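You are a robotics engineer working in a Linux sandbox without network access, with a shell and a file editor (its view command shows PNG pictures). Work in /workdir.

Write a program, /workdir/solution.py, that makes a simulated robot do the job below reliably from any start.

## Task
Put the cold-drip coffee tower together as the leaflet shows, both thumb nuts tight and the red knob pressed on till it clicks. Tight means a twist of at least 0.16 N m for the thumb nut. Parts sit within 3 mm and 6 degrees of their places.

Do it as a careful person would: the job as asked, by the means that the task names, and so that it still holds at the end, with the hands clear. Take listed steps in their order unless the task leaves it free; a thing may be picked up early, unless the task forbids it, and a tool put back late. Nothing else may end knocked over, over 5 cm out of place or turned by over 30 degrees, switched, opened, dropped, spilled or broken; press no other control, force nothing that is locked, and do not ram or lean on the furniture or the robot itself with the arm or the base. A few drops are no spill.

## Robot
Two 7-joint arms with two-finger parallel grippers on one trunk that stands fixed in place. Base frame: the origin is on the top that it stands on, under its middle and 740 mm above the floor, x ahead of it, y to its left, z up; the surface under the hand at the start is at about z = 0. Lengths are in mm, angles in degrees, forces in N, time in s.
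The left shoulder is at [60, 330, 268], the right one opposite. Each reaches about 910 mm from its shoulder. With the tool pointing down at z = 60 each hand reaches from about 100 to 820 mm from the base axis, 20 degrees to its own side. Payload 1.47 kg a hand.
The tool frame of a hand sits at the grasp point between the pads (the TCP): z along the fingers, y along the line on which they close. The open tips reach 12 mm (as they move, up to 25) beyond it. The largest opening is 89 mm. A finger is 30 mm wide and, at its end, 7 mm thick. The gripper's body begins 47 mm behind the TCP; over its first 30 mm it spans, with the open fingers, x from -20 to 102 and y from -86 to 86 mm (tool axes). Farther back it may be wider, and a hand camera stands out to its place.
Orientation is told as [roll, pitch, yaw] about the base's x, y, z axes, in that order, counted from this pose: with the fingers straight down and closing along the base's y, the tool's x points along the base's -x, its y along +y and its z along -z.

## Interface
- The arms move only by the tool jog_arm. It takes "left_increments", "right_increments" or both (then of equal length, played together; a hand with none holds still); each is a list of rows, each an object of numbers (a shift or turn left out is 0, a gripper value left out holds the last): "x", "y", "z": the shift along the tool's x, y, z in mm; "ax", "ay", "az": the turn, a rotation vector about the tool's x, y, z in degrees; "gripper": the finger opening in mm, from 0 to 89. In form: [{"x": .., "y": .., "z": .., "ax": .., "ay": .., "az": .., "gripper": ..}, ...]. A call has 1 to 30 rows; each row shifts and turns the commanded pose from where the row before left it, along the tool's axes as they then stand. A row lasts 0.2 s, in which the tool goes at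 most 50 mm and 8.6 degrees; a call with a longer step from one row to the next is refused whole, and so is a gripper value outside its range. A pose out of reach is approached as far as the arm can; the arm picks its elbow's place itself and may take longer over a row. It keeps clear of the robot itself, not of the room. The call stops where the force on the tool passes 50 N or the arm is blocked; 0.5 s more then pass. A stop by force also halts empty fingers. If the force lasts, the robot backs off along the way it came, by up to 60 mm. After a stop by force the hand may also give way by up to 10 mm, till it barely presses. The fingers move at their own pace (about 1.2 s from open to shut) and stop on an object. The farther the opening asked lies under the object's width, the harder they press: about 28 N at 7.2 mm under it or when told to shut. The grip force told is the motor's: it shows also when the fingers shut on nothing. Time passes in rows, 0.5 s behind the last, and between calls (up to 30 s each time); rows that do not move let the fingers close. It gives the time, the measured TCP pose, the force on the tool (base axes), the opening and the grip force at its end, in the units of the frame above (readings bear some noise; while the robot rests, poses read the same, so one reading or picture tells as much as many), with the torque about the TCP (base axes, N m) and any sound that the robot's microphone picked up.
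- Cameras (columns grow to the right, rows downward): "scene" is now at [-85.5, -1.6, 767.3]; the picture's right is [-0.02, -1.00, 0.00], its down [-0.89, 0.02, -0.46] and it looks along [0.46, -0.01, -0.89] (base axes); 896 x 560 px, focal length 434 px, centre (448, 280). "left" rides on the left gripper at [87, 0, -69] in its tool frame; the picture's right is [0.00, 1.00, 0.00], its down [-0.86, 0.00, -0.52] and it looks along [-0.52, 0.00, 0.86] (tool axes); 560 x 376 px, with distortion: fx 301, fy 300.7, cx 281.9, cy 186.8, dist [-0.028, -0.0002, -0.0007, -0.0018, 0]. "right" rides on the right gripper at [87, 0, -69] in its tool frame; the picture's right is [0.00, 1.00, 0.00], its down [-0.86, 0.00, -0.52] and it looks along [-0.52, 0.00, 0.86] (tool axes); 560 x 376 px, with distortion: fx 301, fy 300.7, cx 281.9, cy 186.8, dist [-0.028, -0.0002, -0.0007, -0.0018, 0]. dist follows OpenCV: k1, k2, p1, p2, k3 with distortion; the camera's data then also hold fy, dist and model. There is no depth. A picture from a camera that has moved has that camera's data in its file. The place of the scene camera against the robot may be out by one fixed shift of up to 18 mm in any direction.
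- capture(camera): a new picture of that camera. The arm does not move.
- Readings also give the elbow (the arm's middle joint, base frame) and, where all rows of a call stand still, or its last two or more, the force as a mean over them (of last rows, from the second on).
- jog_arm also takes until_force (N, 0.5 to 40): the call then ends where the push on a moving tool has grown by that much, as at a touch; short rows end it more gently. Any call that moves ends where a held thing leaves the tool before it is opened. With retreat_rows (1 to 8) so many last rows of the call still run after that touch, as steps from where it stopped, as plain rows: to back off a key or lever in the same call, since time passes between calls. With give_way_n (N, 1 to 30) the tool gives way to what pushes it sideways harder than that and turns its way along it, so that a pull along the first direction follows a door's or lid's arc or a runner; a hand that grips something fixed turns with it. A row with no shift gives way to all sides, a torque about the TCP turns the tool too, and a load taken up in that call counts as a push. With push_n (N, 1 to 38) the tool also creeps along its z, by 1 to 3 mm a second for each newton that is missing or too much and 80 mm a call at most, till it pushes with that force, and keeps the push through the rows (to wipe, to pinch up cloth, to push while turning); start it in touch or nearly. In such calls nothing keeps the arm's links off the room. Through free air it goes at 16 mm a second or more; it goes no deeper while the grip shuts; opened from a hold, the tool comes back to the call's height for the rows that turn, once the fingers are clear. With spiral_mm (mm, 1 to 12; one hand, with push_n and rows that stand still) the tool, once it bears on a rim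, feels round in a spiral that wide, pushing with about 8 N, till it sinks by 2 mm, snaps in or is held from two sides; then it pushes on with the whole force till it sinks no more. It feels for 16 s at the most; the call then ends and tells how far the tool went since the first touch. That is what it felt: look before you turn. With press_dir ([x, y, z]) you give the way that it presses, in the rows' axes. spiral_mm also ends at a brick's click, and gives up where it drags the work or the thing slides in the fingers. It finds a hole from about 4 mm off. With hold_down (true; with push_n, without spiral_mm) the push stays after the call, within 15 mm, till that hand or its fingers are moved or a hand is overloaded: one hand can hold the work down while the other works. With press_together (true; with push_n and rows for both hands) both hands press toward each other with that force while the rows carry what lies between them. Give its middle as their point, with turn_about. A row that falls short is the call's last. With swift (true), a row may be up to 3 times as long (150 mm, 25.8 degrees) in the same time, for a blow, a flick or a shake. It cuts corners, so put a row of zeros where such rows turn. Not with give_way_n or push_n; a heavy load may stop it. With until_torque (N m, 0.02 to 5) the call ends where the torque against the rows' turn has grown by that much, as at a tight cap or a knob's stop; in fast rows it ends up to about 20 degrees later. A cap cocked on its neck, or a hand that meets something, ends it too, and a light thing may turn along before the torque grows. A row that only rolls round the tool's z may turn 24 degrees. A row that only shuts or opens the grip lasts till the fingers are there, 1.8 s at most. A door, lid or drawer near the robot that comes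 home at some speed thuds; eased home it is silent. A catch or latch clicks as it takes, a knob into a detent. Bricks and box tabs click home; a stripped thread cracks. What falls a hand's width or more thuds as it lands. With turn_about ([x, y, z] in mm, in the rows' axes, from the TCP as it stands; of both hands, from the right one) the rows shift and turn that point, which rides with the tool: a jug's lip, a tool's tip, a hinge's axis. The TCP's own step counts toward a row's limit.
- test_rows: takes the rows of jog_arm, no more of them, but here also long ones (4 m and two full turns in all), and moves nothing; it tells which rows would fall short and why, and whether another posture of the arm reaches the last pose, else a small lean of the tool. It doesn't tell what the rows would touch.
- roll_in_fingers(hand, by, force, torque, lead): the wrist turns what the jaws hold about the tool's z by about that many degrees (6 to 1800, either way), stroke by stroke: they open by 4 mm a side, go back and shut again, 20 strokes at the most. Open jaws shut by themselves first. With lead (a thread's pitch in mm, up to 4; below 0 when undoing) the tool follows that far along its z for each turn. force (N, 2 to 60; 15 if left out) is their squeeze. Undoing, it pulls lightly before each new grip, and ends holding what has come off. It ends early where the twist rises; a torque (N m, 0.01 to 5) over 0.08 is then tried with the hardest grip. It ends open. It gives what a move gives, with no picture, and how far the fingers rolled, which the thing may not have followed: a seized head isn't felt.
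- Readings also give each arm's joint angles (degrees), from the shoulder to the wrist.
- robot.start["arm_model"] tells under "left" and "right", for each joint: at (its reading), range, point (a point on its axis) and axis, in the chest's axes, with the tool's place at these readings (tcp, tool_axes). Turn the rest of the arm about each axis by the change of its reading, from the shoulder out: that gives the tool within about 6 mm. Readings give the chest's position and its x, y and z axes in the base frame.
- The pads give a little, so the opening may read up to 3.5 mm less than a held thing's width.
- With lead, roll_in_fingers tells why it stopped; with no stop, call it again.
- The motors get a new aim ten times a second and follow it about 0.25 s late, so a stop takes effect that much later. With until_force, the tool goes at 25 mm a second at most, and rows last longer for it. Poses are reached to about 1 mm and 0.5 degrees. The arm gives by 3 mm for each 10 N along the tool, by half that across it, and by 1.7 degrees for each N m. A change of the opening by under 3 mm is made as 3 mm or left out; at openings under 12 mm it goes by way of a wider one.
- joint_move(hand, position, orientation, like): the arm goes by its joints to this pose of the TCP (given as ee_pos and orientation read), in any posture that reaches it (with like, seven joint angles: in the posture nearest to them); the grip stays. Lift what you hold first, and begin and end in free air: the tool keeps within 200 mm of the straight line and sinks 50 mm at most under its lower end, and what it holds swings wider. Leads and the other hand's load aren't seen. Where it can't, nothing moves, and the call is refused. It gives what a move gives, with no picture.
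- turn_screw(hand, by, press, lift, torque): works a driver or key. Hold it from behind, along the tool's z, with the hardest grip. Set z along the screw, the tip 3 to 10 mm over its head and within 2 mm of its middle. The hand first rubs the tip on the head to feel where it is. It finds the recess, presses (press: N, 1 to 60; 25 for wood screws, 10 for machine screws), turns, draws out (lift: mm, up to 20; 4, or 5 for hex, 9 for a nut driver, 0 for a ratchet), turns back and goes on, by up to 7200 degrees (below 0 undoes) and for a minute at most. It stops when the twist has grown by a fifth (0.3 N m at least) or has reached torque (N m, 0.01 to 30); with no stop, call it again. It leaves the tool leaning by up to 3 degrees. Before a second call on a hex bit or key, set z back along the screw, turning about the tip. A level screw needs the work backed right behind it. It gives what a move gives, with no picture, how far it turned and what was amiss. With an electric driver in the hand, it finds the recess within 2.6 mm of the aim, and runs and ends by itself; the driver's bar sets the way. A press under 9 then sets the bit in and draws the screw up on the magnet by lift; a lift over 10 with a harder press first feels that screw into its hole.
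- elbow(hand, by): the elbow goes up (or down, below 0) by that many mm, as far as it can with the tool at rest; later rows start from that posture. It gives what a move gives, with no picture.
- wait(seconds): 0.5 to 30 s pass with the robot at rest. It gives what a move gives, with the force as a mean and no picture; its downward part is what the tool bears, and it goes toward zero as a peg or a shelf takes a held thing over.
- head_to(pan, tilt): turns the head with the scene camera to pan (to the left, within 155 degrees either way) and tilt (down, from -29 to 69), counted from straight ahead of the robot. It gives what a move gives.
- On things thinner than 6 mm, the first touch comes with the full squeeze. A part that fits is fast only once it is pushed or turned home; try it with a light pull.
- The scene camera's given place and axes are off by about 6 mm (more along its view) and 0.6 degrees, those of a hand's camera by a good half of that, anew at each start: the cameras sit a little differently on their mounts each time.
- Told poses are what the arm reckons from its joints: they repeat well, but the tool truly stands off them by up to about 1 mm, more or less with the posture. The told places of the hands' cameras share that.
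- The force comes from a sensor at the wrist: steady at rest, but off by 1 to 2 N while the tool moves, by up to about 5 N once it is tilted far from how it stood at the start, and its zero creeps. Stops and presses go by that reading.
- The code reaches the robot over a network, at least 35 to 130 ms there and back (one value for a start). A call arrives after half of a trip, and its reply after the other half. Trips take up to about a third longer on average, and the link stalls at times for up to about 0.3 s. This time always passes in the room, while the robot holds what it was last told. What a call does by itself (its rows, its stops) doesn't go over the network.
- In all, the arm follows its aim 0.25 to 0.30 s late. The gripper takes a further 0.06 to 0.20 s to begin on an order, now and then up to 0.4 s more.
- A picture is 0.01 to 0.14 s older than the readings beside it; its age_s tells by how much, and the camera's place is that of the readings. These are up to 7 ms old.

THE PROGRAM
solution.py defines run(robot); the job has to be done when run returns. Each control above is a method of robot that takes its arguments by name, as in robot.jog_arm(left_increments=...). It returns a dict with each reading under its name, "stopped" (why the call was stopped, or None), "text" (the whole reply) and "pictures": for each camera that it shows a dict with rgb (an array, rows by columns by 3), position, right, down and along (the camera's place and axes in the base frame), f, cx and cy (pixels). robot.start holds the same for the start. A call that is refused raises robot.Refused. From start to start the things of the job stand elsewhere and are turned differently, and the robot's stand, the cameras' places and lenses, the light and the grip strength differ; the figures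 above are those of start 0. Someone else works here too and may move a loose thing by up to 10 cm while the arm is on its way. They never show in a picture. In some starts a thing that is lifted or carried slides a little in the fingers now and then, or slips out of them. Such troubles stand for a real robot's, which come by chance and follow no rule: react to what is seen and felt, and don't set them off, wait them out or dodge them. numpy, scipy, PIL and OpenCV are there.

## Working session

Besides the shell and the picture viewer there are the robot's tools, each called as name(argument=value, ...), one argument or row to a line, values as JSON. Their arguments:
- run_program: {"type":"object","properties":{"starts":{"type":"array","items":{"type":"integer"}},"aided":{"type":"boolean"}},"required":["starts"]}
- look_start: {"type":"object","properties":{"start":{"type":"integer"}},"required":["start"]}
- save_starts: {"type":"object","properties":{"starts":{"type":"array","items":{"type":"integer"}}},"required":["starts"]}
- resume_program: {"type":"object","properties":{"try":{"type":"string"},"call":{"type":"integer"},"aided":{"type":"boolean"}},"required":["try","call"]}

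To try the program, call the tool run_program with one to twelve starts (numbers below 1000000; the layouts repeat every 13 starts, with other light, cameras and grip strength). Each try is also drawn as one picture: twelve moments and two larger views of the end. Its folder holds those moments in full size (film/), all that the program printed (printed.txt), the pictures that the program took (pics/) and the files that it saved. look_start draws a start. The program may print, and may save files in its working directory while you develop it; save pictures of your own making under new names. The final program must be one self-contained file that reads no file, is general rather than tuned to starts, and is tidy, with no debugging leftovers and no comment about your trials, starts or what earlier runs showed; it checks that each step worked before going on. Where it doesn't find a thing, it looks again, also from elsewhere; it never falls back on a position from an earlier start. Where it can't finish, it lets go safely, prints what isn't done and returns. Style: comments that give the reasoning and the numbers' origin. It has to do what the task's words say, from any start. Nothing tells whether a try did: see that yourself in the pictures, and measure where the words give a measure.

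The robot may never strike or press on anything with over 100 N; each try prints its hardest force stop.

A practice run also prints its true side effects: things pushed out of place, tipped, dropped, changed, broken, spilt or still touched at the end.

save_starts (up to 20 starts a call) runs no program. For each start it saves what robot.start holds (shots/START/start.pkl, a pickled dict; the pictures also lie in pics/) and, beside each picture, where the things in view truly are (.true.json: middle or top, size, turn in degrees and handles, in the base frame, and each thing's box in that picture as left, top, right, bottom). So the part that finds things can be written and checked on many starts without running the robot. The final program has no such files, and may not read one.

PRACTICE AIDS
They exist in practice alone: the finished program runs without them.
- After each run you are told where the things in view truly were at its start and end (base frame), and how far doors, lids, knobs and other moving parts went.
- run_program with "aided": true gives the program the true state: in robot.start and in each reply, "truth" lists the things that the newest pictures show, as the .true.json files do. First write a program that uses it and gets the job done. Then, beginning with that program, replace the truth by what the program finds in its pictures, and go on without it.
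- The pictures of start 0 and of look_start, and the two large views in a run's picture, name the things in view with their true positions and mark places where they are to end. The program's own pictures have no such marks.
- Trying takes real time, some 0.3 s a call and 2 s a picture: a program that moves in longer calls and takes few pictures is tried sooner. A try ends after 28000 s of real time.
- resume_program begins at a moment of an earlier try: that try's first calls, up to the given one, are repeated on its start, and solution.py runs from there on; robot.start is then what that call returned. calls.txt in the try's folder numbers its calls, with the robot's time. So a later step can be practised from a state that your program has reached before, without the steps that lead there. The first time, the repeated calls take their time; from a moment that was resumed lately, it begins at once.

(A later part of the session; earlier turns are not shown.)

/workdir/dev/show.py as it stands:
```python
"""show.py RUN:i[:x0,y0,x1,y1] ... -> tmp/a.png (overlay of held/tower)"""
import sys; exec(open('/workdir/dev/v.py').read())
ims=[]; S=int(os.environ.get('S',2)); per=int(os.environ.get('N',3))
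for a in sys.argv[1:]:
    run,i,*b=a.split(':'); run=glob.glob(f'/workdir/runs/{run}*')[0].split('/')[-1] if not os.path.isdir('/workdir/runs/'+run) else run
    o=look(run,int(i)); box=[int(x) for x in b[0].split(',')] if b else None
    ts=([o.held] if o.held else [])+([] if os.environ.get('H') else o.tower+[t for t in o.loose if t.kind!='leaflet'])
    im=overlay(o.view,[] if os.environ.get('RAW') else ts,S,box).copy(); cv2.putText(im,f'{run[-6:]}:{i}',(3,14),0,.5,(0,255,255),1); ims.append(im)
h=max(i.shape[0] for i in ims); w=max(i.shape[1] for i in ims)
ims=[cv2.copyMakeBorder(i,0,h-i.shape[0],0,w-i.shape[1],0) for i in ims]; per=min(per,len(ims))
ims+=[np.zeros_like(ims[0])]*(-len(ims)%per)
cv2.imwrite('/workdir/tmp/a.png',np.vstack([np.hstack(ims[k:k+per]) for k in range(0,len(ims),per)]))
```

run_program(
  starts=[156,158,161,165],
  aided=true,
)

```text
start 156: the program ran to its end; ended at 699 s after 405 calls; force stops 0; side effects: none; picture: runs/018_start156/film.png
truly, at the start (base frame, mm): tower base middle [350.0, 20.0, 109.0], turned -1.0 degrees; glass carafe middle [299.0, 352.0, 31.0], turned 104.0 degrees; drip funnel middle [331.0, -119.0, 9.0], turned -163.0 degrees; walnut shelf middle [419.0, 277.0, 5.0], turned -105.0 degrees; grounds cylinder middle [365.0, 130.0, 29.0], turned -6.0 degrees; stemmed filter middle [88.0, 128.0, 36.0], turned -76.0 degrees; spreader dish middle [197.0, -19.0, 8.0], turned -46.0 degrees; beech shelf middle [294.0, -271.0, 5.0], turned -128.0 degrees; water tank middle [200.0, -283.0, 39.0], turned -125.0 degrees; drip valve middle [416.0, -207.0, 60.0], turned -115.0 degrees; tank lid middle [171.0, -132.0, 8.0], turned 64.0 degrees; thumb nut middle [152.0, 199.0, 9.0], turned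 23.0 degrees; thumb nut middle [527.0, -265.0, 9.0], turned -122.0 degrees; valve knob middle [275.0, 144.0, 8.0], turned -122.0 degrees; draining holder middle [433.0, -171.0, 16.0], turned -115.0 degrees; leaflet middle [655.0, 76.0, 133.0], turned -100.0 degrees
truly, at the end (base frame, mm): tower base middle [350.0, 20.0, 109.0], turned -1.0 degrees; glass carafe middle [248.0, 279.0, 31.0], turned 151.0 degrees; drip funnel middle [312.0, -89.0, 9.0], turned -104.0 degrees; walnut shelf middle [424.0, 276.0, 5.0], turned -110.0 degrees; grounds cylinder middle [77.0, 14.0, 25.0], turned -4.0 degrees; stemmed filter middle [104.0, 59.0, 30.0], turned 135.0 degrees; spreader dish middle [110.0, -53.0, 8.0], turned -46.0 degrees; beech shelf middle [294.0, -271.0, 5.0], turned -128.0 degrees; water tank middle [200.0, -283.0, 39.0], turned -125.0 degrees; tank lid middle [171.0, -132.0, 8.0], turned 64.0 degrees; thumb nut middle [404.0, 350.0, 9.0], turned 129.0 degrees; valve knob middle [275.0, 144.0, 8.0], turned -122.0 degrees; draining holder middle [433.0, -171.0, 16.0], turned -115.0 degrees

start 158: the program ran to its end; ended at 377 s after 218 calls; force stops 0; side effects: none; picture: runs/018_start158/film.png
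truly, at the start (base frame, mm): tower base middle [290.0, -49.0, 109.0], turned -78.0 degrees; glass carafe middle [382.0, 110.0, 31.0], turned 47.0 degrees; drip funnel middle [350.0, 250.0, 9.0], turned -114.0 degrees; walnut shelf middle [517.0, 233.0, 5.0], turned 141.0 degrees; grounds cylinder middle [155.0, 163.0, 29.0], turned 25.0 degrees; stemmed filter middle [235.0, 158.0, 36.0], turned -159.0 degrees; spreader dish middle [77.0, -85.0, 8.0], turned 74.0 degrees; beech shelf middle [288.0, -239.0, 5.0], turned -101.0 degrees; water tank middle [239.0, -224.0, 39.0], turned 38.0 degrees; drip valve middle [382.0, -288.0, 60.0], turned -89.0 degrees; tank lid middle [126.0, -209.0, 8.0], turned 131.0 degrees; thumb nut middle [436.0, -104.0, 9.0], turned -25.0 degrees; thumb nut middle [235.0, -370.0, 9.0], turned -43.0 degrees; valve knob middle [428.0, -153.0, 8.0], turned -4.0 degrees; draining holder middle [381.0, -248.0, 16.0], turned -89.0 degrees; leaflet middle [619.0, -144.0, 133.0], turned -85.0 degrees
truly, at the end (base frame, mm): tower base middle [290.0, -49.0, 109.0], turned -78.0 degrees; glass carafe middle [82.0, 32.0, 28.0], turned 154.0 degrees; drip funnel middle [350.0, 250.0, 9.0], turned -114.0 degrees; walnut shelf middle [517.0, 233.0, 5.0], turned 141.0 degrees; grounds cylinder middle [155.0, 163.0, 29.0], turned 25.0 degrees; stemmed filter middle [235.0, 158.0, 36.0], turned -159.0 degrees; spreader dish middle [77.0, -85.0, 8.0], turned 74.0 degrees; beech shelf middle [288.0, -239.0, 5.0], turned -101.0 degrees; water tank middle [239.0, -224.0, 39.0], turned 38.0 degrees; drip valve middle [382.0, -288.0, 60.0], turned -89.0 degrees; tank lid middle [126.0, -209.0, 8.0], turned 131.0 degrees; thumb nut middle [436.0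, -104.0, 9.0], turned -25.0 degrees; thumb nut middle [235.0, -370.0, 9.0], turned -43.0 degrees; valve knob middle [428.0, -153.0, 8.0], turned -4.0 degrees
carafe: released
carafe: the carafe is nowhere to be seen

start 161: the program ran to its end; ended at 1252 s after 702 calls; force stops 0; side effects: none; picture: runs/018_start161/film.png
truly, at the start (base frame, mm): tower base middle [340.0, 189.0, 109.0], turned -88.0 degrees; drip funnel middle [225.0, 271.0, 9.0], turned 179.0 degrees; walnut shelf middle [464.0, 215.0, 5.0], turned 104.0 degrees; grounds cylinder middle [489.0, 489.0, 29.0], turned -30.0 degrees; stemmed filter middle [370.0, 462.0, 36.0], turned -168.0 degrees; spreader dish middle [288.0, 372.0, 8.0], turned -132.0 degrees; beech shelf middle [287.0, -55.0, 5.0], turned -78.0 degrees; water tank middle [364.0, 364.0, 39.0], turned -112.0 degrees; drip valve middle [388.0, -30.0, 60.0], turned -92.0 degrees; tank lid middle [134.0, -65.0, 8.0], turned -25.0 degrees; thumb nut middle [459.0, 97.0, 9.0], turned 6.0 degrees; thumb nut middle [147.0, 233.0, 9.0], turned -125.0 degrees; valve knob middle [57.0, 129.0, 8.0], turned -98.0 degrees; draining holder middle [389.0, 10.0, 16.0], turned -92.0 degrees; leaflet middle [659.0, 146.0, 133.0], turned -82.0 degrees
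truly, at the end (base frame, mm): tower base middle [340.0, 189.0, 109.0], turned -88.0 degrees; glass carafe middle [339.0, 190.0, 47.0], turned 90.0 degrees; drip funnel middle [339.0, 190.0, 80.0], turned 98.0 degrees; walnut shelf middle [340.0, 189.0, 123.0], turned 92.0 degrees; grounds cylinder middle [341.0, 189.0, 127.0], turned -94.0 degrees; stemmed filter middle [341.0, 188.0, 138.0], turned 142.0 degrees; spreader dish middle [342.0, 188.0, 158.0], turned 178.0 degrees; beech shelf middle [339.0, 189.0, 201.0], turned -88.0 degrees; water tank middle [364.0, 364.0, 39.0], turned -112.0 degrees; drip valve middle [388.0, -30.0, 60.0], turned -92.0 degrees; tank lid middle [134.0, -65.0, 8.0], turned -25.0 degrees; thumb nut middle [365.0, 150.0, 32.0], turned 49.0 degrees; thumb nut middle [147.0, 233.0, 9.0], turned -125.0 degrees; valve knob middle [57.0, 129.0, 8.0], turned -98.0 degrees
carafe: the fingers didn't close on the carafe
nut: released
nut: no hand can get at the nut
nut: no hand can get at the nut
nut: no hand can get at the nut
nut: no hand can get at the nut
nut: no hand can get at the nut
done 7

start 165: the program ran to its end; ended at 339 s after 190 calls; force stops 0; side effects: none; picture: runs/018_start165/film.png
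truly, at the start (base frame, mm): tower base middle [290.0, 0.0, 109.0], turned -76.0 degrees; glass carafe middle [443.0, 50.0, 31.0], turned 20.0 degrees; drip funnel middle [115.0, -44.0, 9.0], turned 168.0 degrees; walnut shelf middle [315.0, 269.0, 5.0], turned 77.0 degrees; grounds cylinder middle [440.0, 208.0, 29.0], turned -143.0 degrees; stemmed filter middle [220.0, 242.0, 36.0], turned -150.0 degrees; spreader dish middle [124.0, 68.0, 8.0], turned -1.0 degrees; beech shelf middle [271.0, -192.0, 5.0], turned -105.0 degrees; water tank middle [121.0, -200.0, 39.0], turned 113.0 degrees; drip valve middle [433.0, -235.0, 60.0], turned -81.0 degrees; tank lid middle [105.0, -147.0, 8.0], turned -138.0 degrees; thumb nut middle [351.0, -323.0, 9.0], turned -159.0 degrees; thumb nut middle [117.0, 122.0, 9.0], turned 9.0 degrees; valve knob middle [397.0, -49.0, 8.0], turned 158.0 degrees; draining holder middle [427.0, -195.0, 16.0], turned -81.0 degrees; leaflet middle [639.0, 82.0, 133.0], turned -95.0 degrees
truly, at the end (base frame, mm): tower base middle [290.0, 0.0, 109.0], turned -76.0 degrees; glass carafe middle [443.0, 50.0, 31.0], turned 20.0 degrees; drip funnel middle [115.0, -44.0, 9.0], turned 168.0 degrees; walnut shelf middle [315.0, 269.0, 5.0], turned 77.0 degrees; grounds cylinder middle [440.0, 208.0, 29.0], turned -143.0 degrees; stemmed filter middle [220.0, 242.0, 36.0], turned -150.0 degrees; spreader dish middle [124.0, 68.0, 8.0], turned -1.0 degrees; beech shelf middle [278.0, -194.0, 5.0], turned -98.0 degrees; water tank middle [158.0, -263.0, 28.0], turned -138.0 degrees; drip valve middle [433.0, -235.0, 60.0], turned -81.0 degrees; tank lid middle [602.0, -194.0, 8.0], turned -159.0 degrees; thumb nut middle [351.0, -323.0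, 9.0], turned -159.0 degrees; thumb nut middle [117.0, 122.0, 9.0], turned 9.0 degrees; valve knob middle [452.0, -76.0, 8.0], turned 156.0 degrees; leaflet middle [642.0, 81.0, 133.0], turned -94.0 degrees; draining holder middle [427.0, -195.0, 16.0], turned -81.0 degrees
```

```bash
cd /workdir; for r in 156 165; do echo == $r; grep -v -E ' found | refined ' runs/018_start$r/log.txt | cut -c1-220; done
```

```text
== 156
52 #9 calibrated left [ 0.01  0.31  2.72  0.01 -0.23 -0.17  0.08] 0.76 [349.4   21.24   0.  ] -0.76
84 #15 calibrated right [-0.28 -1.09  0.77 -0.1  -0.06  0.03  0.09] 0.75 [349.38  20.34   0.  ] -0.99
84 #16 scene 0.76 [ 0.58 -1.54 -1.94  0.76  0.2   0.24 -0.09]
123 #23 valve [3.318098559975624, 8.237483382225037]
152 #25 hover 0.71 [ 328.99 -119.17   -0.2 ] -0.00
162 #26 held 0.63 [ 5.83  0.19 32.99] -39.86 47.90
165 #26 TEST funnel flip -40
233 #33   pose 0.77 0.7123996 [312.41 -88.97   8.67] 3.42
233 #33   pose 0.17 0.620355 [332.84  -5.21  46.6 ] 35.77
233 #33   pose 0.21 0.6488393 [342.23 -13.96  53.87] 28.53
233 #33   pose 0.12 0.45643204 [343.74  -4.06  43.12] 172.45
233 #33   pose 0.61 0.68385744 [313.17 -88.51  13.73] 173.16
233 #33   pose 0.19 0.5397153 [331.95  -7.72  52.41] 152.47
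233 #33   pose 0.19 0.51141906 [340.22 -18.57  57.96] 154.24
233 #33   pose 0.11 0.5888782 [341.91 -20.63  45.19] 8.90
233 #33 located funnel [ 309.84 -119.98   20.  ] 5 1.0058876 [312.41 -88.97   8.67] 3.42
233 #33 EXAMINED funnel True [([312.0, -89.0, 9.0], 0, -104.0)]
233 #33 STANDS funnel 0 [([312.0, -89.0, 9.0], 0, -104.0)]
246 #35 hover 0.84 [364.34 130.58  -0.09] 0.00
257 #36 held 0.79 [-0.37  0.15 66.71] -0.07 42.10
261 #36 TEST cylinder tip 0
316 #41   pose 0.59 0.12387154 [230.35 235.93  26.1 ] 80.96
316 #41   pose 0.48 0.11130728 [219.95 231.97  27.95] 99.20
316 #41   pose 0.58 0.11389001 [230.39 235.88  26.13] 81.03
316 #41   pose 0.25 -0.14713585 [210.87 222.5   38.89] 139.48
316 #41   pose 0.32 -0.83752936 [230.12 236.5   25.66] 97.67
316 #41   pose 0.33 -0.49629527 [219.37 232.51  17.9 ] 80.68
316 #41   pose 0.32 -0.65837383 [231.47 236.37  34.86] 94.82
316 #41   pose 0.19 -0.7574536 [213.82 229.29  39.13] 52.18
316 #41 located cylinder [249.91 240.3   20.  ] 5 0.634101 [230.35 235.93  26.1 ] 80.96
316 #41 EXAMINED cylinder True [([231.0, 236.0, 25.0], 80, 98.0)]
316 #41 plan cylinder left [  15.     0.    52.  -158.7   72. ] 7.43
346 #44 held 0.64 [-28.78   0.26  12.74] 96.33 51.10
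349 #44 rest [250. 240.   0.] [ 15.   0.  52. 240.  72.] 7.89 96.33
356 #45 in hand [0.79 0.66 0.18 0.63] [-0.02  0.2  -0.15] [ 0.09 -0.15 -0.  ]
364 #45 down True -1.18 [252.8 243.8  39.8] [-0.3  0.5  0.1]
366 #45 put down [264.74 265.36  20.  ] 81.48
411 #50   pose 0.27 0.024016833 [258.95 248.48  28.62] 107.70
411 #50   pose 0.26 -0.005096221 [242.35 220.41  32.87] 121.47
411 #50   pose 0.57 -0.00061291456 [249.07 239.15  25.23] 79.89
411 #50   pose 0.48 -0.1776423 [243.69 229.64  27.2 ] 99.06
411 #50   pose 0.26 -0.50816673 [255.91 242.02  33.26] 78.26
411 #50   pose 0.19 -0.44653884 [244.12 220.91  31.65] 51.41
411 #50   pose 0.31 -0.72113866 [249.61 239.75  25.64] 101.06
411 #50   pose 0.28 -0.65932477 [248.48 235.34  28.14] 98.05
411 #50 located cylinder [250.6 240.4  20. ] 5 0.57114816 [249.07 239.15  25.23] 79.89
411 #50 EXAMINED cylinder True [([250.0, 239.0, 25.0], 80, 137.0)]
411 #50 plan cylinder left [ -30.      0.     52.   -119.31   72.  ] 7.95
442 #53 held 0.71 [-28.91   0.09  34.91] 50.07 50.80
445 #53 rest [250. 240.   0.] [50.07  0.   52.   40.   72.  ] 8.19 50.07
458 #55 hover 0.53 [151.42 200.24   0.04] -0.00
467 #56 held 0.61 [ 0.5   0.05 31.58] -15.09 23.00
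469 #56 TEST nut tip -15
481 #58 hover 0.61 [197.03 -17.15  -0.02] 0.00
493 #58 TROUBLE dish Trouble("the fingers didn't close on the dish")
505 #60 hover 0.50 [297.56 351.77   0.22] -0.00
515 #61 held 0.47 [13.09  0.18 74.03] -14.80 44.30
518 #61 TEST carafe tip -15
574 #66   pose 0.60 -0.22565594 [247.52 278.77  32.59] 0.89
574 #66   pose 0.30 -0.17592391 [243.81 278.33  26.29] 85.20
574 #66   pose 0.24 -0.23205216 [244.97 286.55  28.11] 94.47
574 #66   pose 0.25 -0.21034808 [240.69 272.92  36.65] 86.58
574 #66   pose 0.34 -0.28225198 [245.11 278.33  34.66] 175.51
574 #66   pose 0.32 -0.34672913 [242.03 276.88  21.57] 99.53
574 #66   pose 0.26 -0.33280787 [246.08 286.25  28.24] 90.20
574 #66   pose 0.24 -0.29368985 [240.8  277.54  36.04] 99.91
574 #66 located carafe [220.09 240.36  20.  ] 5 0.5277014 [247.52 278.77  32.59] 0.89
574 #66 EXAMINED carafe True [([248.0, 279.0, 31.0], 0, 151.0)]
574 #66 STANDS carafe 0 [([248.0, 279.0, 31.0], 0, 151.0)]
606 #68 hover 0.85 [ 88.27 128.02   0.07] 0.00
615 #69 held 0.76 [-16.16  -0.08  80.4 ] 14.90 6.10
618 #69 TEST filter tip 15
681 #75   pose 0.60 0.106555484 [103.44  58.67  31.08] 64.89
681 #75   pose 0.21 0.19785616 [72.74 -7.18 60.74] 32.49
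681 #75   pose 0.24 0.00082743913 [72.91  1.09 43.48] 30.19
681 #75   pose 0.21 0.10027425 [75.06  3.03 33.97] 16.65
681 #75   pose 0.27 0.049314205 [101.63  56.61  33.42] 114.65
681 #75   pose 0.18 0.14544472 [76.89 -2.54 59.83] 143.58
681 #75   pose 0.14 0.03976097 [75.36  3.82 48.15] 144.88
681 #75   pose 0.17 -0.008171131 [77.99  6.66 38.74] 159.95
681 #75 located filter [159.65  90.37  20.  ] 5 0.63117063 [103.44  58.67  31.08] 64.89
681 #75 EXAMINED filter True [([104.0, 59.0, 30.0], 65, 135.0)]
681 #75 plan filter right [  15.      0.      6.   -150.22   26.  ] 8.49
699 #77 TROUBLE filter Trouble('the dish is no longer where it was')
699 #77 END cpu 152.49
== 165
58 #9 calibrated left [ 3.02 -1.07  2.73 -0.22 -0.02  0.31  0.14] 0.79 [289.92   0.13   0.  ] 104.31
91 #15 calibrated right [-0.8   1.7  -0.78 -0.    0.2  -0.34  0.14] 0.81 [290.04   0.7    0.  ] 104.40
91 #16 scene 0.81 [-2.43 -0.66 -4.19 -0.1  -0.29 -0.01 -0.19]
132 #23 valve [4.239320293068886, 6.557144045829773]
166 #25 hover 0.96 [396.7  -49.35  -0.08] 0.00
179 #25 TROUBLE knob Trouble("the fingers didn't close on the knob")
200 #27 hover 0.69 [ 104.5  -149.01   -0.17] -0.00
209 #28 held 0.71 [ 7.47  0.03 30.57] -40.03 55.70
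212 #28 TEST lid flip -40
273 #33   pose 0.53 0.34585398 [ 603.41 -194.05   11.33] 174.36
273 #33   pose 0.71 0.2971104 [ 602.85 -194.19    7.69] 2.90
273 #33 located lid [ 579.93 -239.96   20.  ] 5 0.81018853 [ 602.85 -194.19    7.69] 2.90
273 #33 EXAMINED lid True [([602.0, -194.0, 8.0], 0, -159.0)]
273 #33 STANDS lid 0 [([602.0, -194.0, 8.0], 0, -159.0)]
283 #35 TROUBLE valve Trouble('the knob is no longer where it was')
295 #37 hover 0.57 [ 120.22 -201.01   -0.26] -0.00
304 #38 held 0.68 [25.95 -0.08 66.47] -30.22 55.70
307 #38 TEST tank tip -30
326 #40 TROUBLE funnel Trouble('the knob is no longer where it was')
339 #42 TROUBLE cylinder Trouble('the knob is no longer where it was')
339 #42 END cpu 77.08
```

```bash
cd /workdir; for r in 158; do echo == $r; grep -v -E ' found | refined ' runs/018_start$r/log.txt | cut -c1-220; done; echo == 161; grep -v -E ' found | refined ' runs/018_start161/log.txt | sed -n '/STEP 7/,$p' | cut -c1-220
```

```text
== 158
56 #9 calibrated left [-5.32 -2.56 -4.41 -0.22  0.13  0.07  0.06] 0.80 [290.95 -49.73   0.  ] 101.93
87 #15 calibrated right [ 3.98  0.55 -0.48  0.17 -0.16  0.5   0.05] 0.74 [291.12 -49.86   0.  ] 102.09
87 #16 scene 0.84 [-3.41 -3.18  0.59  0.34 -0.74 -0.15  0.02]
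127 #23 valve [4.1098121255636215, 8.231250643730164]
127 #23 STEP 0 0
127 #23 plan carafe right [ 0.  0. 45. 50. 65.] 9.33 True
159 #25 hover 0.58 [382.78 108.8    0.17] 0.00
170 #26 held 0.54 [-0.8   0.16 76.09] 0.47 44.40
173 #26 place [ 0.  0. 45. 70. 57.] 4.67
178 #27 in hand [0.63 0.44 0.41 0.5 ] [ 0.02 -0.02  0.07] [ 0.08 -0.08  0.  ]
178 #27 tower 0.57 [290.79 -50.31   0.  ] 102.00
183 #27 TEST drop carafe [6. 5. 0.]
184 #27 TROUBLE released ['thud']
184 #27 STEP 0 1
214 #31   pose 0.33 -0.83644307 [291.85 -50.98  45.71] 3.09
214 #31   pose 0.33 -0.51201695 [250.88 -12.3  136.89] 68.84
214 #31   pose 0.31 -0.5196228 [260.17 -16.21 140.6 ] 69.66
214 #31   pose 0.35 -0.4997821 [248.74 -16.79 144.37] 152.24
214 #31   pose 0.34 -0.5336479 [253.39 -28.6  139.87] 68.89
214 #31   pose 0.34 -0.52396405 [249.97 -10.53 138.26] 115.32
214 #31   pose 0.34 -0.59143484 [262.37 -15.43 141.46] 111.37
214 #31   pose 0.36 -0.5660985 [249.42 -18.57 144.41] 32.61
214 #31   pose 0.33 -0.5644926 [251.39 -28.77 140.06] 112.93
214 #31 located carafe [290.79 -50.31  62.  ] 4 0.18704993 [248.74 -16.79 144.37] 152.24
214 #31 EXAMINED carafe False [([82.0, 31.0, 29.0], 90, 153.0)]
377 #50   pose 0.32 0.050804686 [85.81 36.48 29.52] 118.93
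377 #50   pose 0.29 0.09625188 [72.93 38.69 24.52] 172.16
377 #50   pose 0.32 0.21545748 [74.92 37.43 27.17] 83.53
377 #50   pose 0.29 0.06250347 [76.27 27.96 38.88] 94.80
377 #50   pose 0.32 0.11572178 [77.84 32.04 26.73] 71.94
377 #50   pose 0.32 0.00021367446 [77.44 32.62 29.11] 2.21
377 #50   pose 0.29 -0.06127858 [72.89 31.9  21.  ] 98.33
377 #50   pose 0.31 -0.061896168 [68.52 28.82 27.27] 93.36
377 #50 located carafe [81.68 32.27 31.1 ] 4 0.3878988 [74.92 37.43 27.17] 83.53
377 #50 EXAMINED carafe False [([82.0, 32.0, 28.0], 90, 154.0)]
377 #50 TROUBLE the carafe is nowhere to be seen []
377 #50 END cpu 122.17
== 161
707 #81 STEP 7 0
707 #81 plan nut right [ 0.  0. 24. 50. 44.] 9.15 True
722 #83 hover 0.51 [459.95  97.72   0.  ] 0.00
731 #84 held 0.21 [-0.37  0.07 29.78] 0.10 23.10
734 #84 place [ 0.  0. 24. 60. 36.] 7.39
740 #85 in hand [1.04 0.2  0.23 0.75] [ 2.55 -0.01  0.12] [-0.    0.02  0.  ]
740 #85 tower 0.73 [340.22 187.96   0.01] 91.46
742 #85 TEST drop nut [5. 4. 0.]
743 #85 TROUBLE released ['thud']
743 #85 STEP 7 1
782 #91   pose 0.15 -0.4567117 [340.66 132.01 219.43] 1.29
782 #91   pose 0.31 0.6668167 [365.9  150.49  33.83] 79.88
782 #91   pose 0.36 0.59792876 [366.18 150.08  32.53] 88.57
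782 #91   pose 0.55 0.72780323 [366.06 149.9   32.08] 42.09
782 #91   pose 0.52 0.53583026 [365.26 149.75  32.15] 151.68
782 #91   pose 0.33 0.44316894 [365.21 150.81  31.31] 101.04
782 #91   pose 0.34 0.64461315 [364.62 151.33  32.95] 92.81
782 #91   pose 0.56 0.52823704 [364.76 150.12  31.59] 141.78
782 #91   pose 0.52 0.6530818 [364.71 150.99  32.56] 28.77
782 #91 located nut [340.22 187.96 205.94] 5 0.79739565 [366.06 149.9   32.08] 42.09
825 #96   pose 0.00 -0.6999999 [341.7  129.98 220.4 ] 0.00
825 #96   pose 0.52 0.7387339 [365.57 149.69  31.35] 17.72
825 #96   pose 0.59 0.5367962 [365.82 149.69  31.58] 98.24
825 #96   pose 0.42 0.6305858 [365.11 150.08  31.99] 103.94
825 #96   pose 0.43 0.48549834 [363.44 149.67  31.33] 97.34
825 #96   pose 0.58 0.73926497 [365.14 149.85  32.44] 160.21
825 #96   pose 0.53 0.5963629 [364.88 150.27  32.02] 86.60
825 #96   pose 0.36 0.5820136 [364.67 149.57  31.36] 77.56
825 #96   pose 0.39 0.5377878 [365.97 149.58  31.99] 84.01
825 #96 located nut [366.06 149.9   32.08] 5 0.8230883 [365.14 149.85  32.44] 160.21
825 #96 EXAMINED nut True [([365.0, 150.0, 32.0], 180, 49.0), ([147.0, 233.0, 9.0], 0, -125.0)]
825 #96 TROUBLE no hand can get at the nut []
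825 #96 STEP 7 2
918 #107   pose 0.52 0.7744421 [147.58 232.02  10.18] 69.72
918 #107   pose 0.64 0.6781355 [147.6  232.81   9.31] 11.95
918 #107   pose 0.50 0.7093396 [147.6  231.33  11.63] 83.26
918 #107   pose 0.48 0.6954449 [147.96 231.77  10.73] 84.39
918 #107   pose 0.33 0.6308373 [147.84 229.99  12.29] 111.84
918 #107   pose 0.60 0.6405799 [147.78 234.66   8.58] 170.21
918 #107   pose 0.45 0.66475135 [147.   232.77   9.7 ] 93.00
918 #107   pose 0.52 0.69700897 [147.48 233.82   8.89] 91.58
918 #107 located nut [146.53 232.49  20.  ] 4 0.8679057 [147.6  232.81   9.31] 11.95
918 #107 EXAMINED nut True [([365.0, 150.0, 32.0], 180, 49.0), ([147.0, 233.0, 9.0], 0, -125.0)]
918 #107 TROUBLE no hand can get at the nut []
918 #107 STEP 7 3
975 #118   pose 0.17 -0.4559718 [341.02 132.4  219.35] 3.00
975 #118   pose 0.42 0.7298598 [365.95 149.86  32.97] 91.52
975 #118   pose 0.51 0.65109766 [364.92 149.98  33.31] 97.64
975 #118   pose 0.47 0.6818624 [366.16 151.19  33.9 ] 109.25
975 #118   pose 0.59 0.6386703 [366.43 150.23  32.07] 35.81
975 #118   pose 0.39 0.63771254 [364.66 151.13  33.27] 89.53
975 #118   pose 0.37 0.640885 [365.88 150.    33.95] 83.36
975 #118   pose 0.48 0.70294845 [365.67 149.69  33.28] 72.28
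975 #118   pose 0.61 0.5871371 [365.3  149.93  33.13] 146.08
975 #118 located nut [340.22 187.96 205.94] 4 0.8057124 [365.3  149.93  33.13] 146.08
1017 #123   pose 0.00 -0.6999999 [341.7  129.98 220.4 ] 0.00
1017 #123   pose 0.36 0.6922689 [365.8  149.69  34.86] 37.41
1017 #123   pose 0.71 0.5118243 [365.54 150.55  30.03] 1.60
1017 #123   pose 0.48 0.49540263 [365.29 149.88  31.02] 87.39
1017 #123   pose 0.35 0.5965584 [364.41 150.4   34.32] 49.09
1017 #123   pose 0.44 0.6932597 [365.39 150.74  32.25] 147.79
1017 #123   pose 0.74 0.75724953 [365.36 150.44  32.01] 176.81
1017 #123   pose 0.47 0.6016207 [365.26 150.82  31.26] 95.88
1017 #123   pose 0.45 0.6318083 [364.06 150.62  32.33] 136.02
1017 #123 located nut [365.3  149.93  33.13] 5 0.99592304 [365.36 150.44  32.01] 176.81
1017 #123 EXAMINED nut True [([365.0, 150.0, 32.0], 180, 49.0), ([147.0, 233.0, 9.0], 0, -125.0)]
1017 #123 TROUBLE no hand can get at the nut []
1017 #123 STEP 7 4
1130 #134   pose 0.45 0.73257685 [147.49 233.81   8.65] 68.67
1130 #134   pose 0.47 0.6793331 [147.56 231.76  11.1 ] 28.31
1130 #134   pose 0.48 0.69490016 [147.96 232.42  10.48] 89.18
1130 #134   pose 0.67 0.68368435 [147.91 234.74   6.82] 1.63
1130 #134   pose 0.36 0.71101344 [147.42 231.84  11.99] 122.49
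1130 #134   pose 0.54 0.71064913 [147.89 234.34   8.23] 158.01
1130 #134   pose 0.48 0.52318674 [147.21 234.28   7.78] 93.16
1130 #134   pose 0.66 0.5538562 [147.9  235.04   8.47] 176.86
1130 #134 located nut [147.6  232.81  20.  ] 4 0.89611906 [147.91 234.74   6.82] 1.63
1130 #134 EXAMINED nut True [([365.0, 150.0, 32.0], 180, 49.0), ([147.0, 233.0, 9.0], 0, -125.0)]
1130 #134 TROUBLE no hand can get at the nut []
1130 #134 STEP 7 5
1207 #145   pose 0.16 -0.48979133 [340.95 131.97 219.55] 3.16
1207 #145   pose 0.62 0.6361865 [365.07 149.9   31.42] 34.50
1207 #145   pose 0.56 0.6237154 [364.18 149.67  34.1 ] 70.22
1207 #145   pose 0.57 0.7192933 [365.54 149.87  32.42] 32.69
1207 #145   pose 0.42 0.7207469 [364.91 149.04  33.62] 96.25
1207 #145   pose 0.64 0.5786167 [364.16 150.22  32.31] 146.66
1207 #145   pose 0.59 0.7050005 [364.78 149.16  33.43] 106.46
1207 #145   pose 0.58 0.6214903 [364.37 150.19  32.37] 146.95
1207 #145   pose 0.38 0.559605 [363.65 151.1   31.08] 84.67
1207 #145 located nut [340.22 187.96 205.94] 4 0.8328722 [364.16 150.22  32.31] 146.66
1252 #150   pose 0.00 -0.6999999 [341.7  129.98 220.4 ] 0.00
1252 #150   pose 0.60 0.7036661 [365.84 150.1   31.26] 21.59
1252 #150   pose 0.44 0.67942864 [365.93 149.21  31.97] 73.38
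1252 #150   pose 0.51 0.54423743 [365.45 150.26  31.95] 119.52
1252 #150   pose 0.60 0.74154866 [365.73 149.76  31.35] 15.47
1252 #150   pose 0.60 0.7349614 [365.37 149.88  32.48] 165.63
1252 #150   pose 0.38 0.710252 [365.49 150.65  32.48] 125.62
1252 #150   pose 0.42 0.5670694 [365.34 151.65  31.18] 75.79
1252 #150   pose 0.60 0.70126784 [365.5  149.99  32.63] 164.38
1252 #150 located nut [364.16 150.22  32.31] 5 0.848377 [365.37 149.88  32.48] 165.63
1252 #150 EXAMINED nut True [([365.0, 150.0, 32.0], 180, 49.0), ([147.0, 233.0, 9.0], 0, -125.0)]
1252 #150 TROUBLE no hand can get at the nut []
1252 #150 END cpu 1041.63
```

```bash
cd /workdir; grep -n TROUBLE runs/018_start156/log.txt | cut -c1-300; grep -l -E 'slipped' runs/*/log.txt; for f in $(grep -l -E 'slipped' runs/*/log.txt); do echo == $f; grep -B7 -A3 -m2 'slipped' $f | grep -v -E ' found | refined ' | cut -c1-200; done; ls runs
```

```text
80:447 #53 TROUBLE cylinder Trouble('joint_move was refused: it found no way there; nothing moved')
84:470 #56 TROUBLE nut Trouble('joint_move was refused: it found no way there; nothing moved')
86:493 #58 TROUBLE dish Trouble("the fingers didn't close on the dish")
115:699 #77 TROUBLE filter Trouble('the dish is no longer where it was')
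runs/012_start133/log.txt
== runs/012_start133/log.txt
196 #30   line 1 [-0.1   0.11 -0.59] 0.00
198 #30 down True 0.09 [0.43 0.9  0.09] [-0.4 -0.1  0.8] [ 0.03 -0.06  0.  ]
204 #31 tower 0.67 [501.33  70.11  -0.  ] 54.78
204 #31 check 0.60 [ 0.22  0.43 16.16]
204 #31 plan funnel right [ 0.  0. 50. 68.] 8.77 True
212 #33 hover 0.92 [ 625.15 -135.96   -0.1 ] -0.00
222 #34 held 0.70 [-0.37 -0.28 32.6 ] 47.20
227 #34 TROUBLE the funnel slipped out of the fingers
002_start1
003_start8
004_start8
006_start1
006_start8
007_start1
008_start13
008_start16
008_start17
008_start18
008_start20
008_start23
009_start13
009_start16
009_start26
010_start13
011_start16
011_start18
011_start22
011_start26
012_start130
012_start133
012_start136
012_start140
013_start3
014_start9
015_start130
015_start131
015_start135
015_start139
016_start130
017_start143
017_start145
017_start146
017_start148
018_start156
018_start158
018_start161
018_start165
```

```bash
cd /workdir; cat dev/v.py dev/t_loc.py; S=2 N=2 RAW=1 python3 dev/show.py 018_start158:47 018_start158:48 018_start158:49 018_start158:50
```

```text
import glob,pickle,time,sys
for _f in sorted(glob.glob('/workdir/src/*.py')): exec(compile(open(_f).read(),_f,'exec'))
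np.set_printoptions(precision=2,suppress=True,linewidth=170)
NAMES={'tower base':'base','glass carafe':'carafe','drip funnel':'funnel','walnut shelf':'walnut','grounds cylinder':'cylinder','stemmed filter':'filter','spreader dish':'dish','beech shelf':'beech','water tank':'tank','drip valve':'valve','tank lid':'lid','thumb nut':'nut','valve knob':'knob','draining holder':'holder','leaflet':'leaflet'}
def truth_things(tr): return [Thing(NAMES[t['name']],[t['centre'][0],t['centre'][1],t['foot_top_z'][0]],t['yaw']) for t in tr if t['name'] in NAMES]
def load(run,n): return pickle.load(open(f'/workdir/runs/{run}/cap_{n}.pkl','rb'))
def rpy2R(o): return Rotation.from_euler('xyz',o,degrees=True).as_matrix()@DOWN
def hview(d,h):
    s=d['state']; return View(d['pictures'][h],[fingers(s[h+'_ee_pos'],rpy2R(s[h+'_orientation']),s[h+'_grip_width'])])
def overlay(view,things,S=3,box=None,reach=2):
    im=cv2.resize(view.rgb[:,:,::-1],None,fx=S,fy=S,interpolation=cv2.INTER_CUBIC)
    for t in things:
        pts,n,o,_=model_edges(t,view,[x for x in things if x is not t])
        for p in view.project(t.world(pts)): 
            x,y=((p+.5)*S-.5).round().astype(int); im[y:y+1+(S>3),x:x+1+(S>3)]=(255,0,255)
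    if box is not None: im=im[box[1]*S:box[3]*S,box[0]*S:box[2]*S]
    return im

def shape_rows(builders,theta):
    """d(edge offset)/d(theta) for the last fit; builders: kind -> f(theta dict) -> solids"""
    out=[]
    for view,thing,pts,owner,away,own,colours in LAST:
        J=np.zeros((len(pts),len(theta)))
        f=builders.get(thing.kind)
        for j,name in enumerate(theta):
            if name.startswith('bias_'): J[:,j]=colours==name[5:]; continue
            if f is None: continue
            A=f(theta,thing); B=f({**theta,name:theta[name]+1},thing); D=np.zeros_like(pts)
            for i,(a,b) in enumerate(zip(A,B)):
                m=owner==i
                if not m.any(): continue
                p=pts[m]; n=away[m]; sh=np.clip((p[:,2]-a.z0)/(a.z1-a.z0),0,1)
                d=n*((b.r0-a.r0)*(1-sh)+(b.r1-a.r1)*sh+np.abs(n[:,:2])@(b.half-a.half))[:,None]
                for (x,r),(x2,r2) in zip(a.holes,b.holes):
                    hm=np.abs(np.linalg.norm(p[:,:2]+n[:,:2]*r-a.at-(x,0),axis=1))<.05
                    d[hm]=-n[hm]*(r2-r)+(x2-x,0,0)
                d[:,2]+=(b.z0-a.z0)*(1-sh)+(b.z1-a.z1)*sh; d[:,:2]+=b.at-a.at
                D[m]=d
            J[:,j]=np.einsum('ij,ij->i',own,D)
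        out.append(J)
    return np.vstack(out)
def schur(J,cut=1.5):
    rows,e,w,_,spread,total=fit.last
    w=w*np.clip(1-(e/cut)**2,0,1)**2; A=rows*spread/1.5; J=J/1.5; e=e/1.5
    pr=np.divide(total,spread,out=np.zeros_like(total),where=spread>0)
    H=np.linalg.inv(A.T@(A*w[:,None])+np.eye(len(spread))); C=J.T@(A*w[:,None])
    return J.T@(J*w[:,None])-C@H@C.T, J.T@(w*e)-C@H@(A.T@(w*e)-pr)

import re,os
def note(*a): pass
class L: pass
def look(run,i):
    o=L(); d=pickle.load(open(f'/workdir/runs/{run}/look_{i:03d}.pkl','rb')); o.d=d; h=o.side=d['camera']; s=d['state']
    pic=dict(d['pic'],rgb=np.ascontiguousarray(cv2.imread(f'/workdir/runs/{run}/look_{i:03d}.png')[:,:,::-1]))
    o.tower=[Thing(k,p,R=R) for k,p,R in d['tower']]; o.loose=[Thing(k,p,R=R) for k,p,R in d['loose']]; o.held=None
    if h=='scene': o.view=View(pic); return o
    p,R=o.pose=np.array(s[h+'_ee_pos']),rpy2R(s[h+'_orientation']); r,dn,al=d['cam'][1]@R.T
    o.view=View(dict(pic,position=p+R@d['cam'][0],right=r,down=dn,along=al),[fingers(p,R,s[h+'_grip_width'])]); o.view.correct(d['mount']); o.mount=d['mount']
    if d['held']: k,hp,hR=d['held']; o.held=Thing(k,hp,R=hR).carried_by(p,R)
    return o
def events(run):
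    out=[]; kind=None
    for l in open(f'/workdir/runs/{run}/log.txt'):
        m=re.match(r'\d+ #(\d+) (\w+) (\w*)',l)
        if not m: continue
        if m[2]=='plan': kind=m[3]
        out.append((int(m[1]),m[2],kind,l))
    return out
"""t_loc.py RUN KIND x,y,z i j k ..."""
exec(open('/workdir/dev/v.py').read())
def note(*a): print(*a)
run,kind=sys.argv[1:3]; spot=np.array(eval(sys.argv[3]),float); os_=[look(run,int(i)) for i in sys.argv[4:]]
known=[t for t in os_[-1].tower+os_[-1].loose if t.kind!=kind]; t0=time.time()
s,t=locate(kind,[o.view for o in os_],known,spot,[]); print(s,t.middle,t.lean,time.time()-t0)
print([(t['centre'],t['tilt']) for t in os_[-1].d['truth'] if NAMES.get(t['name'])==kind])
```

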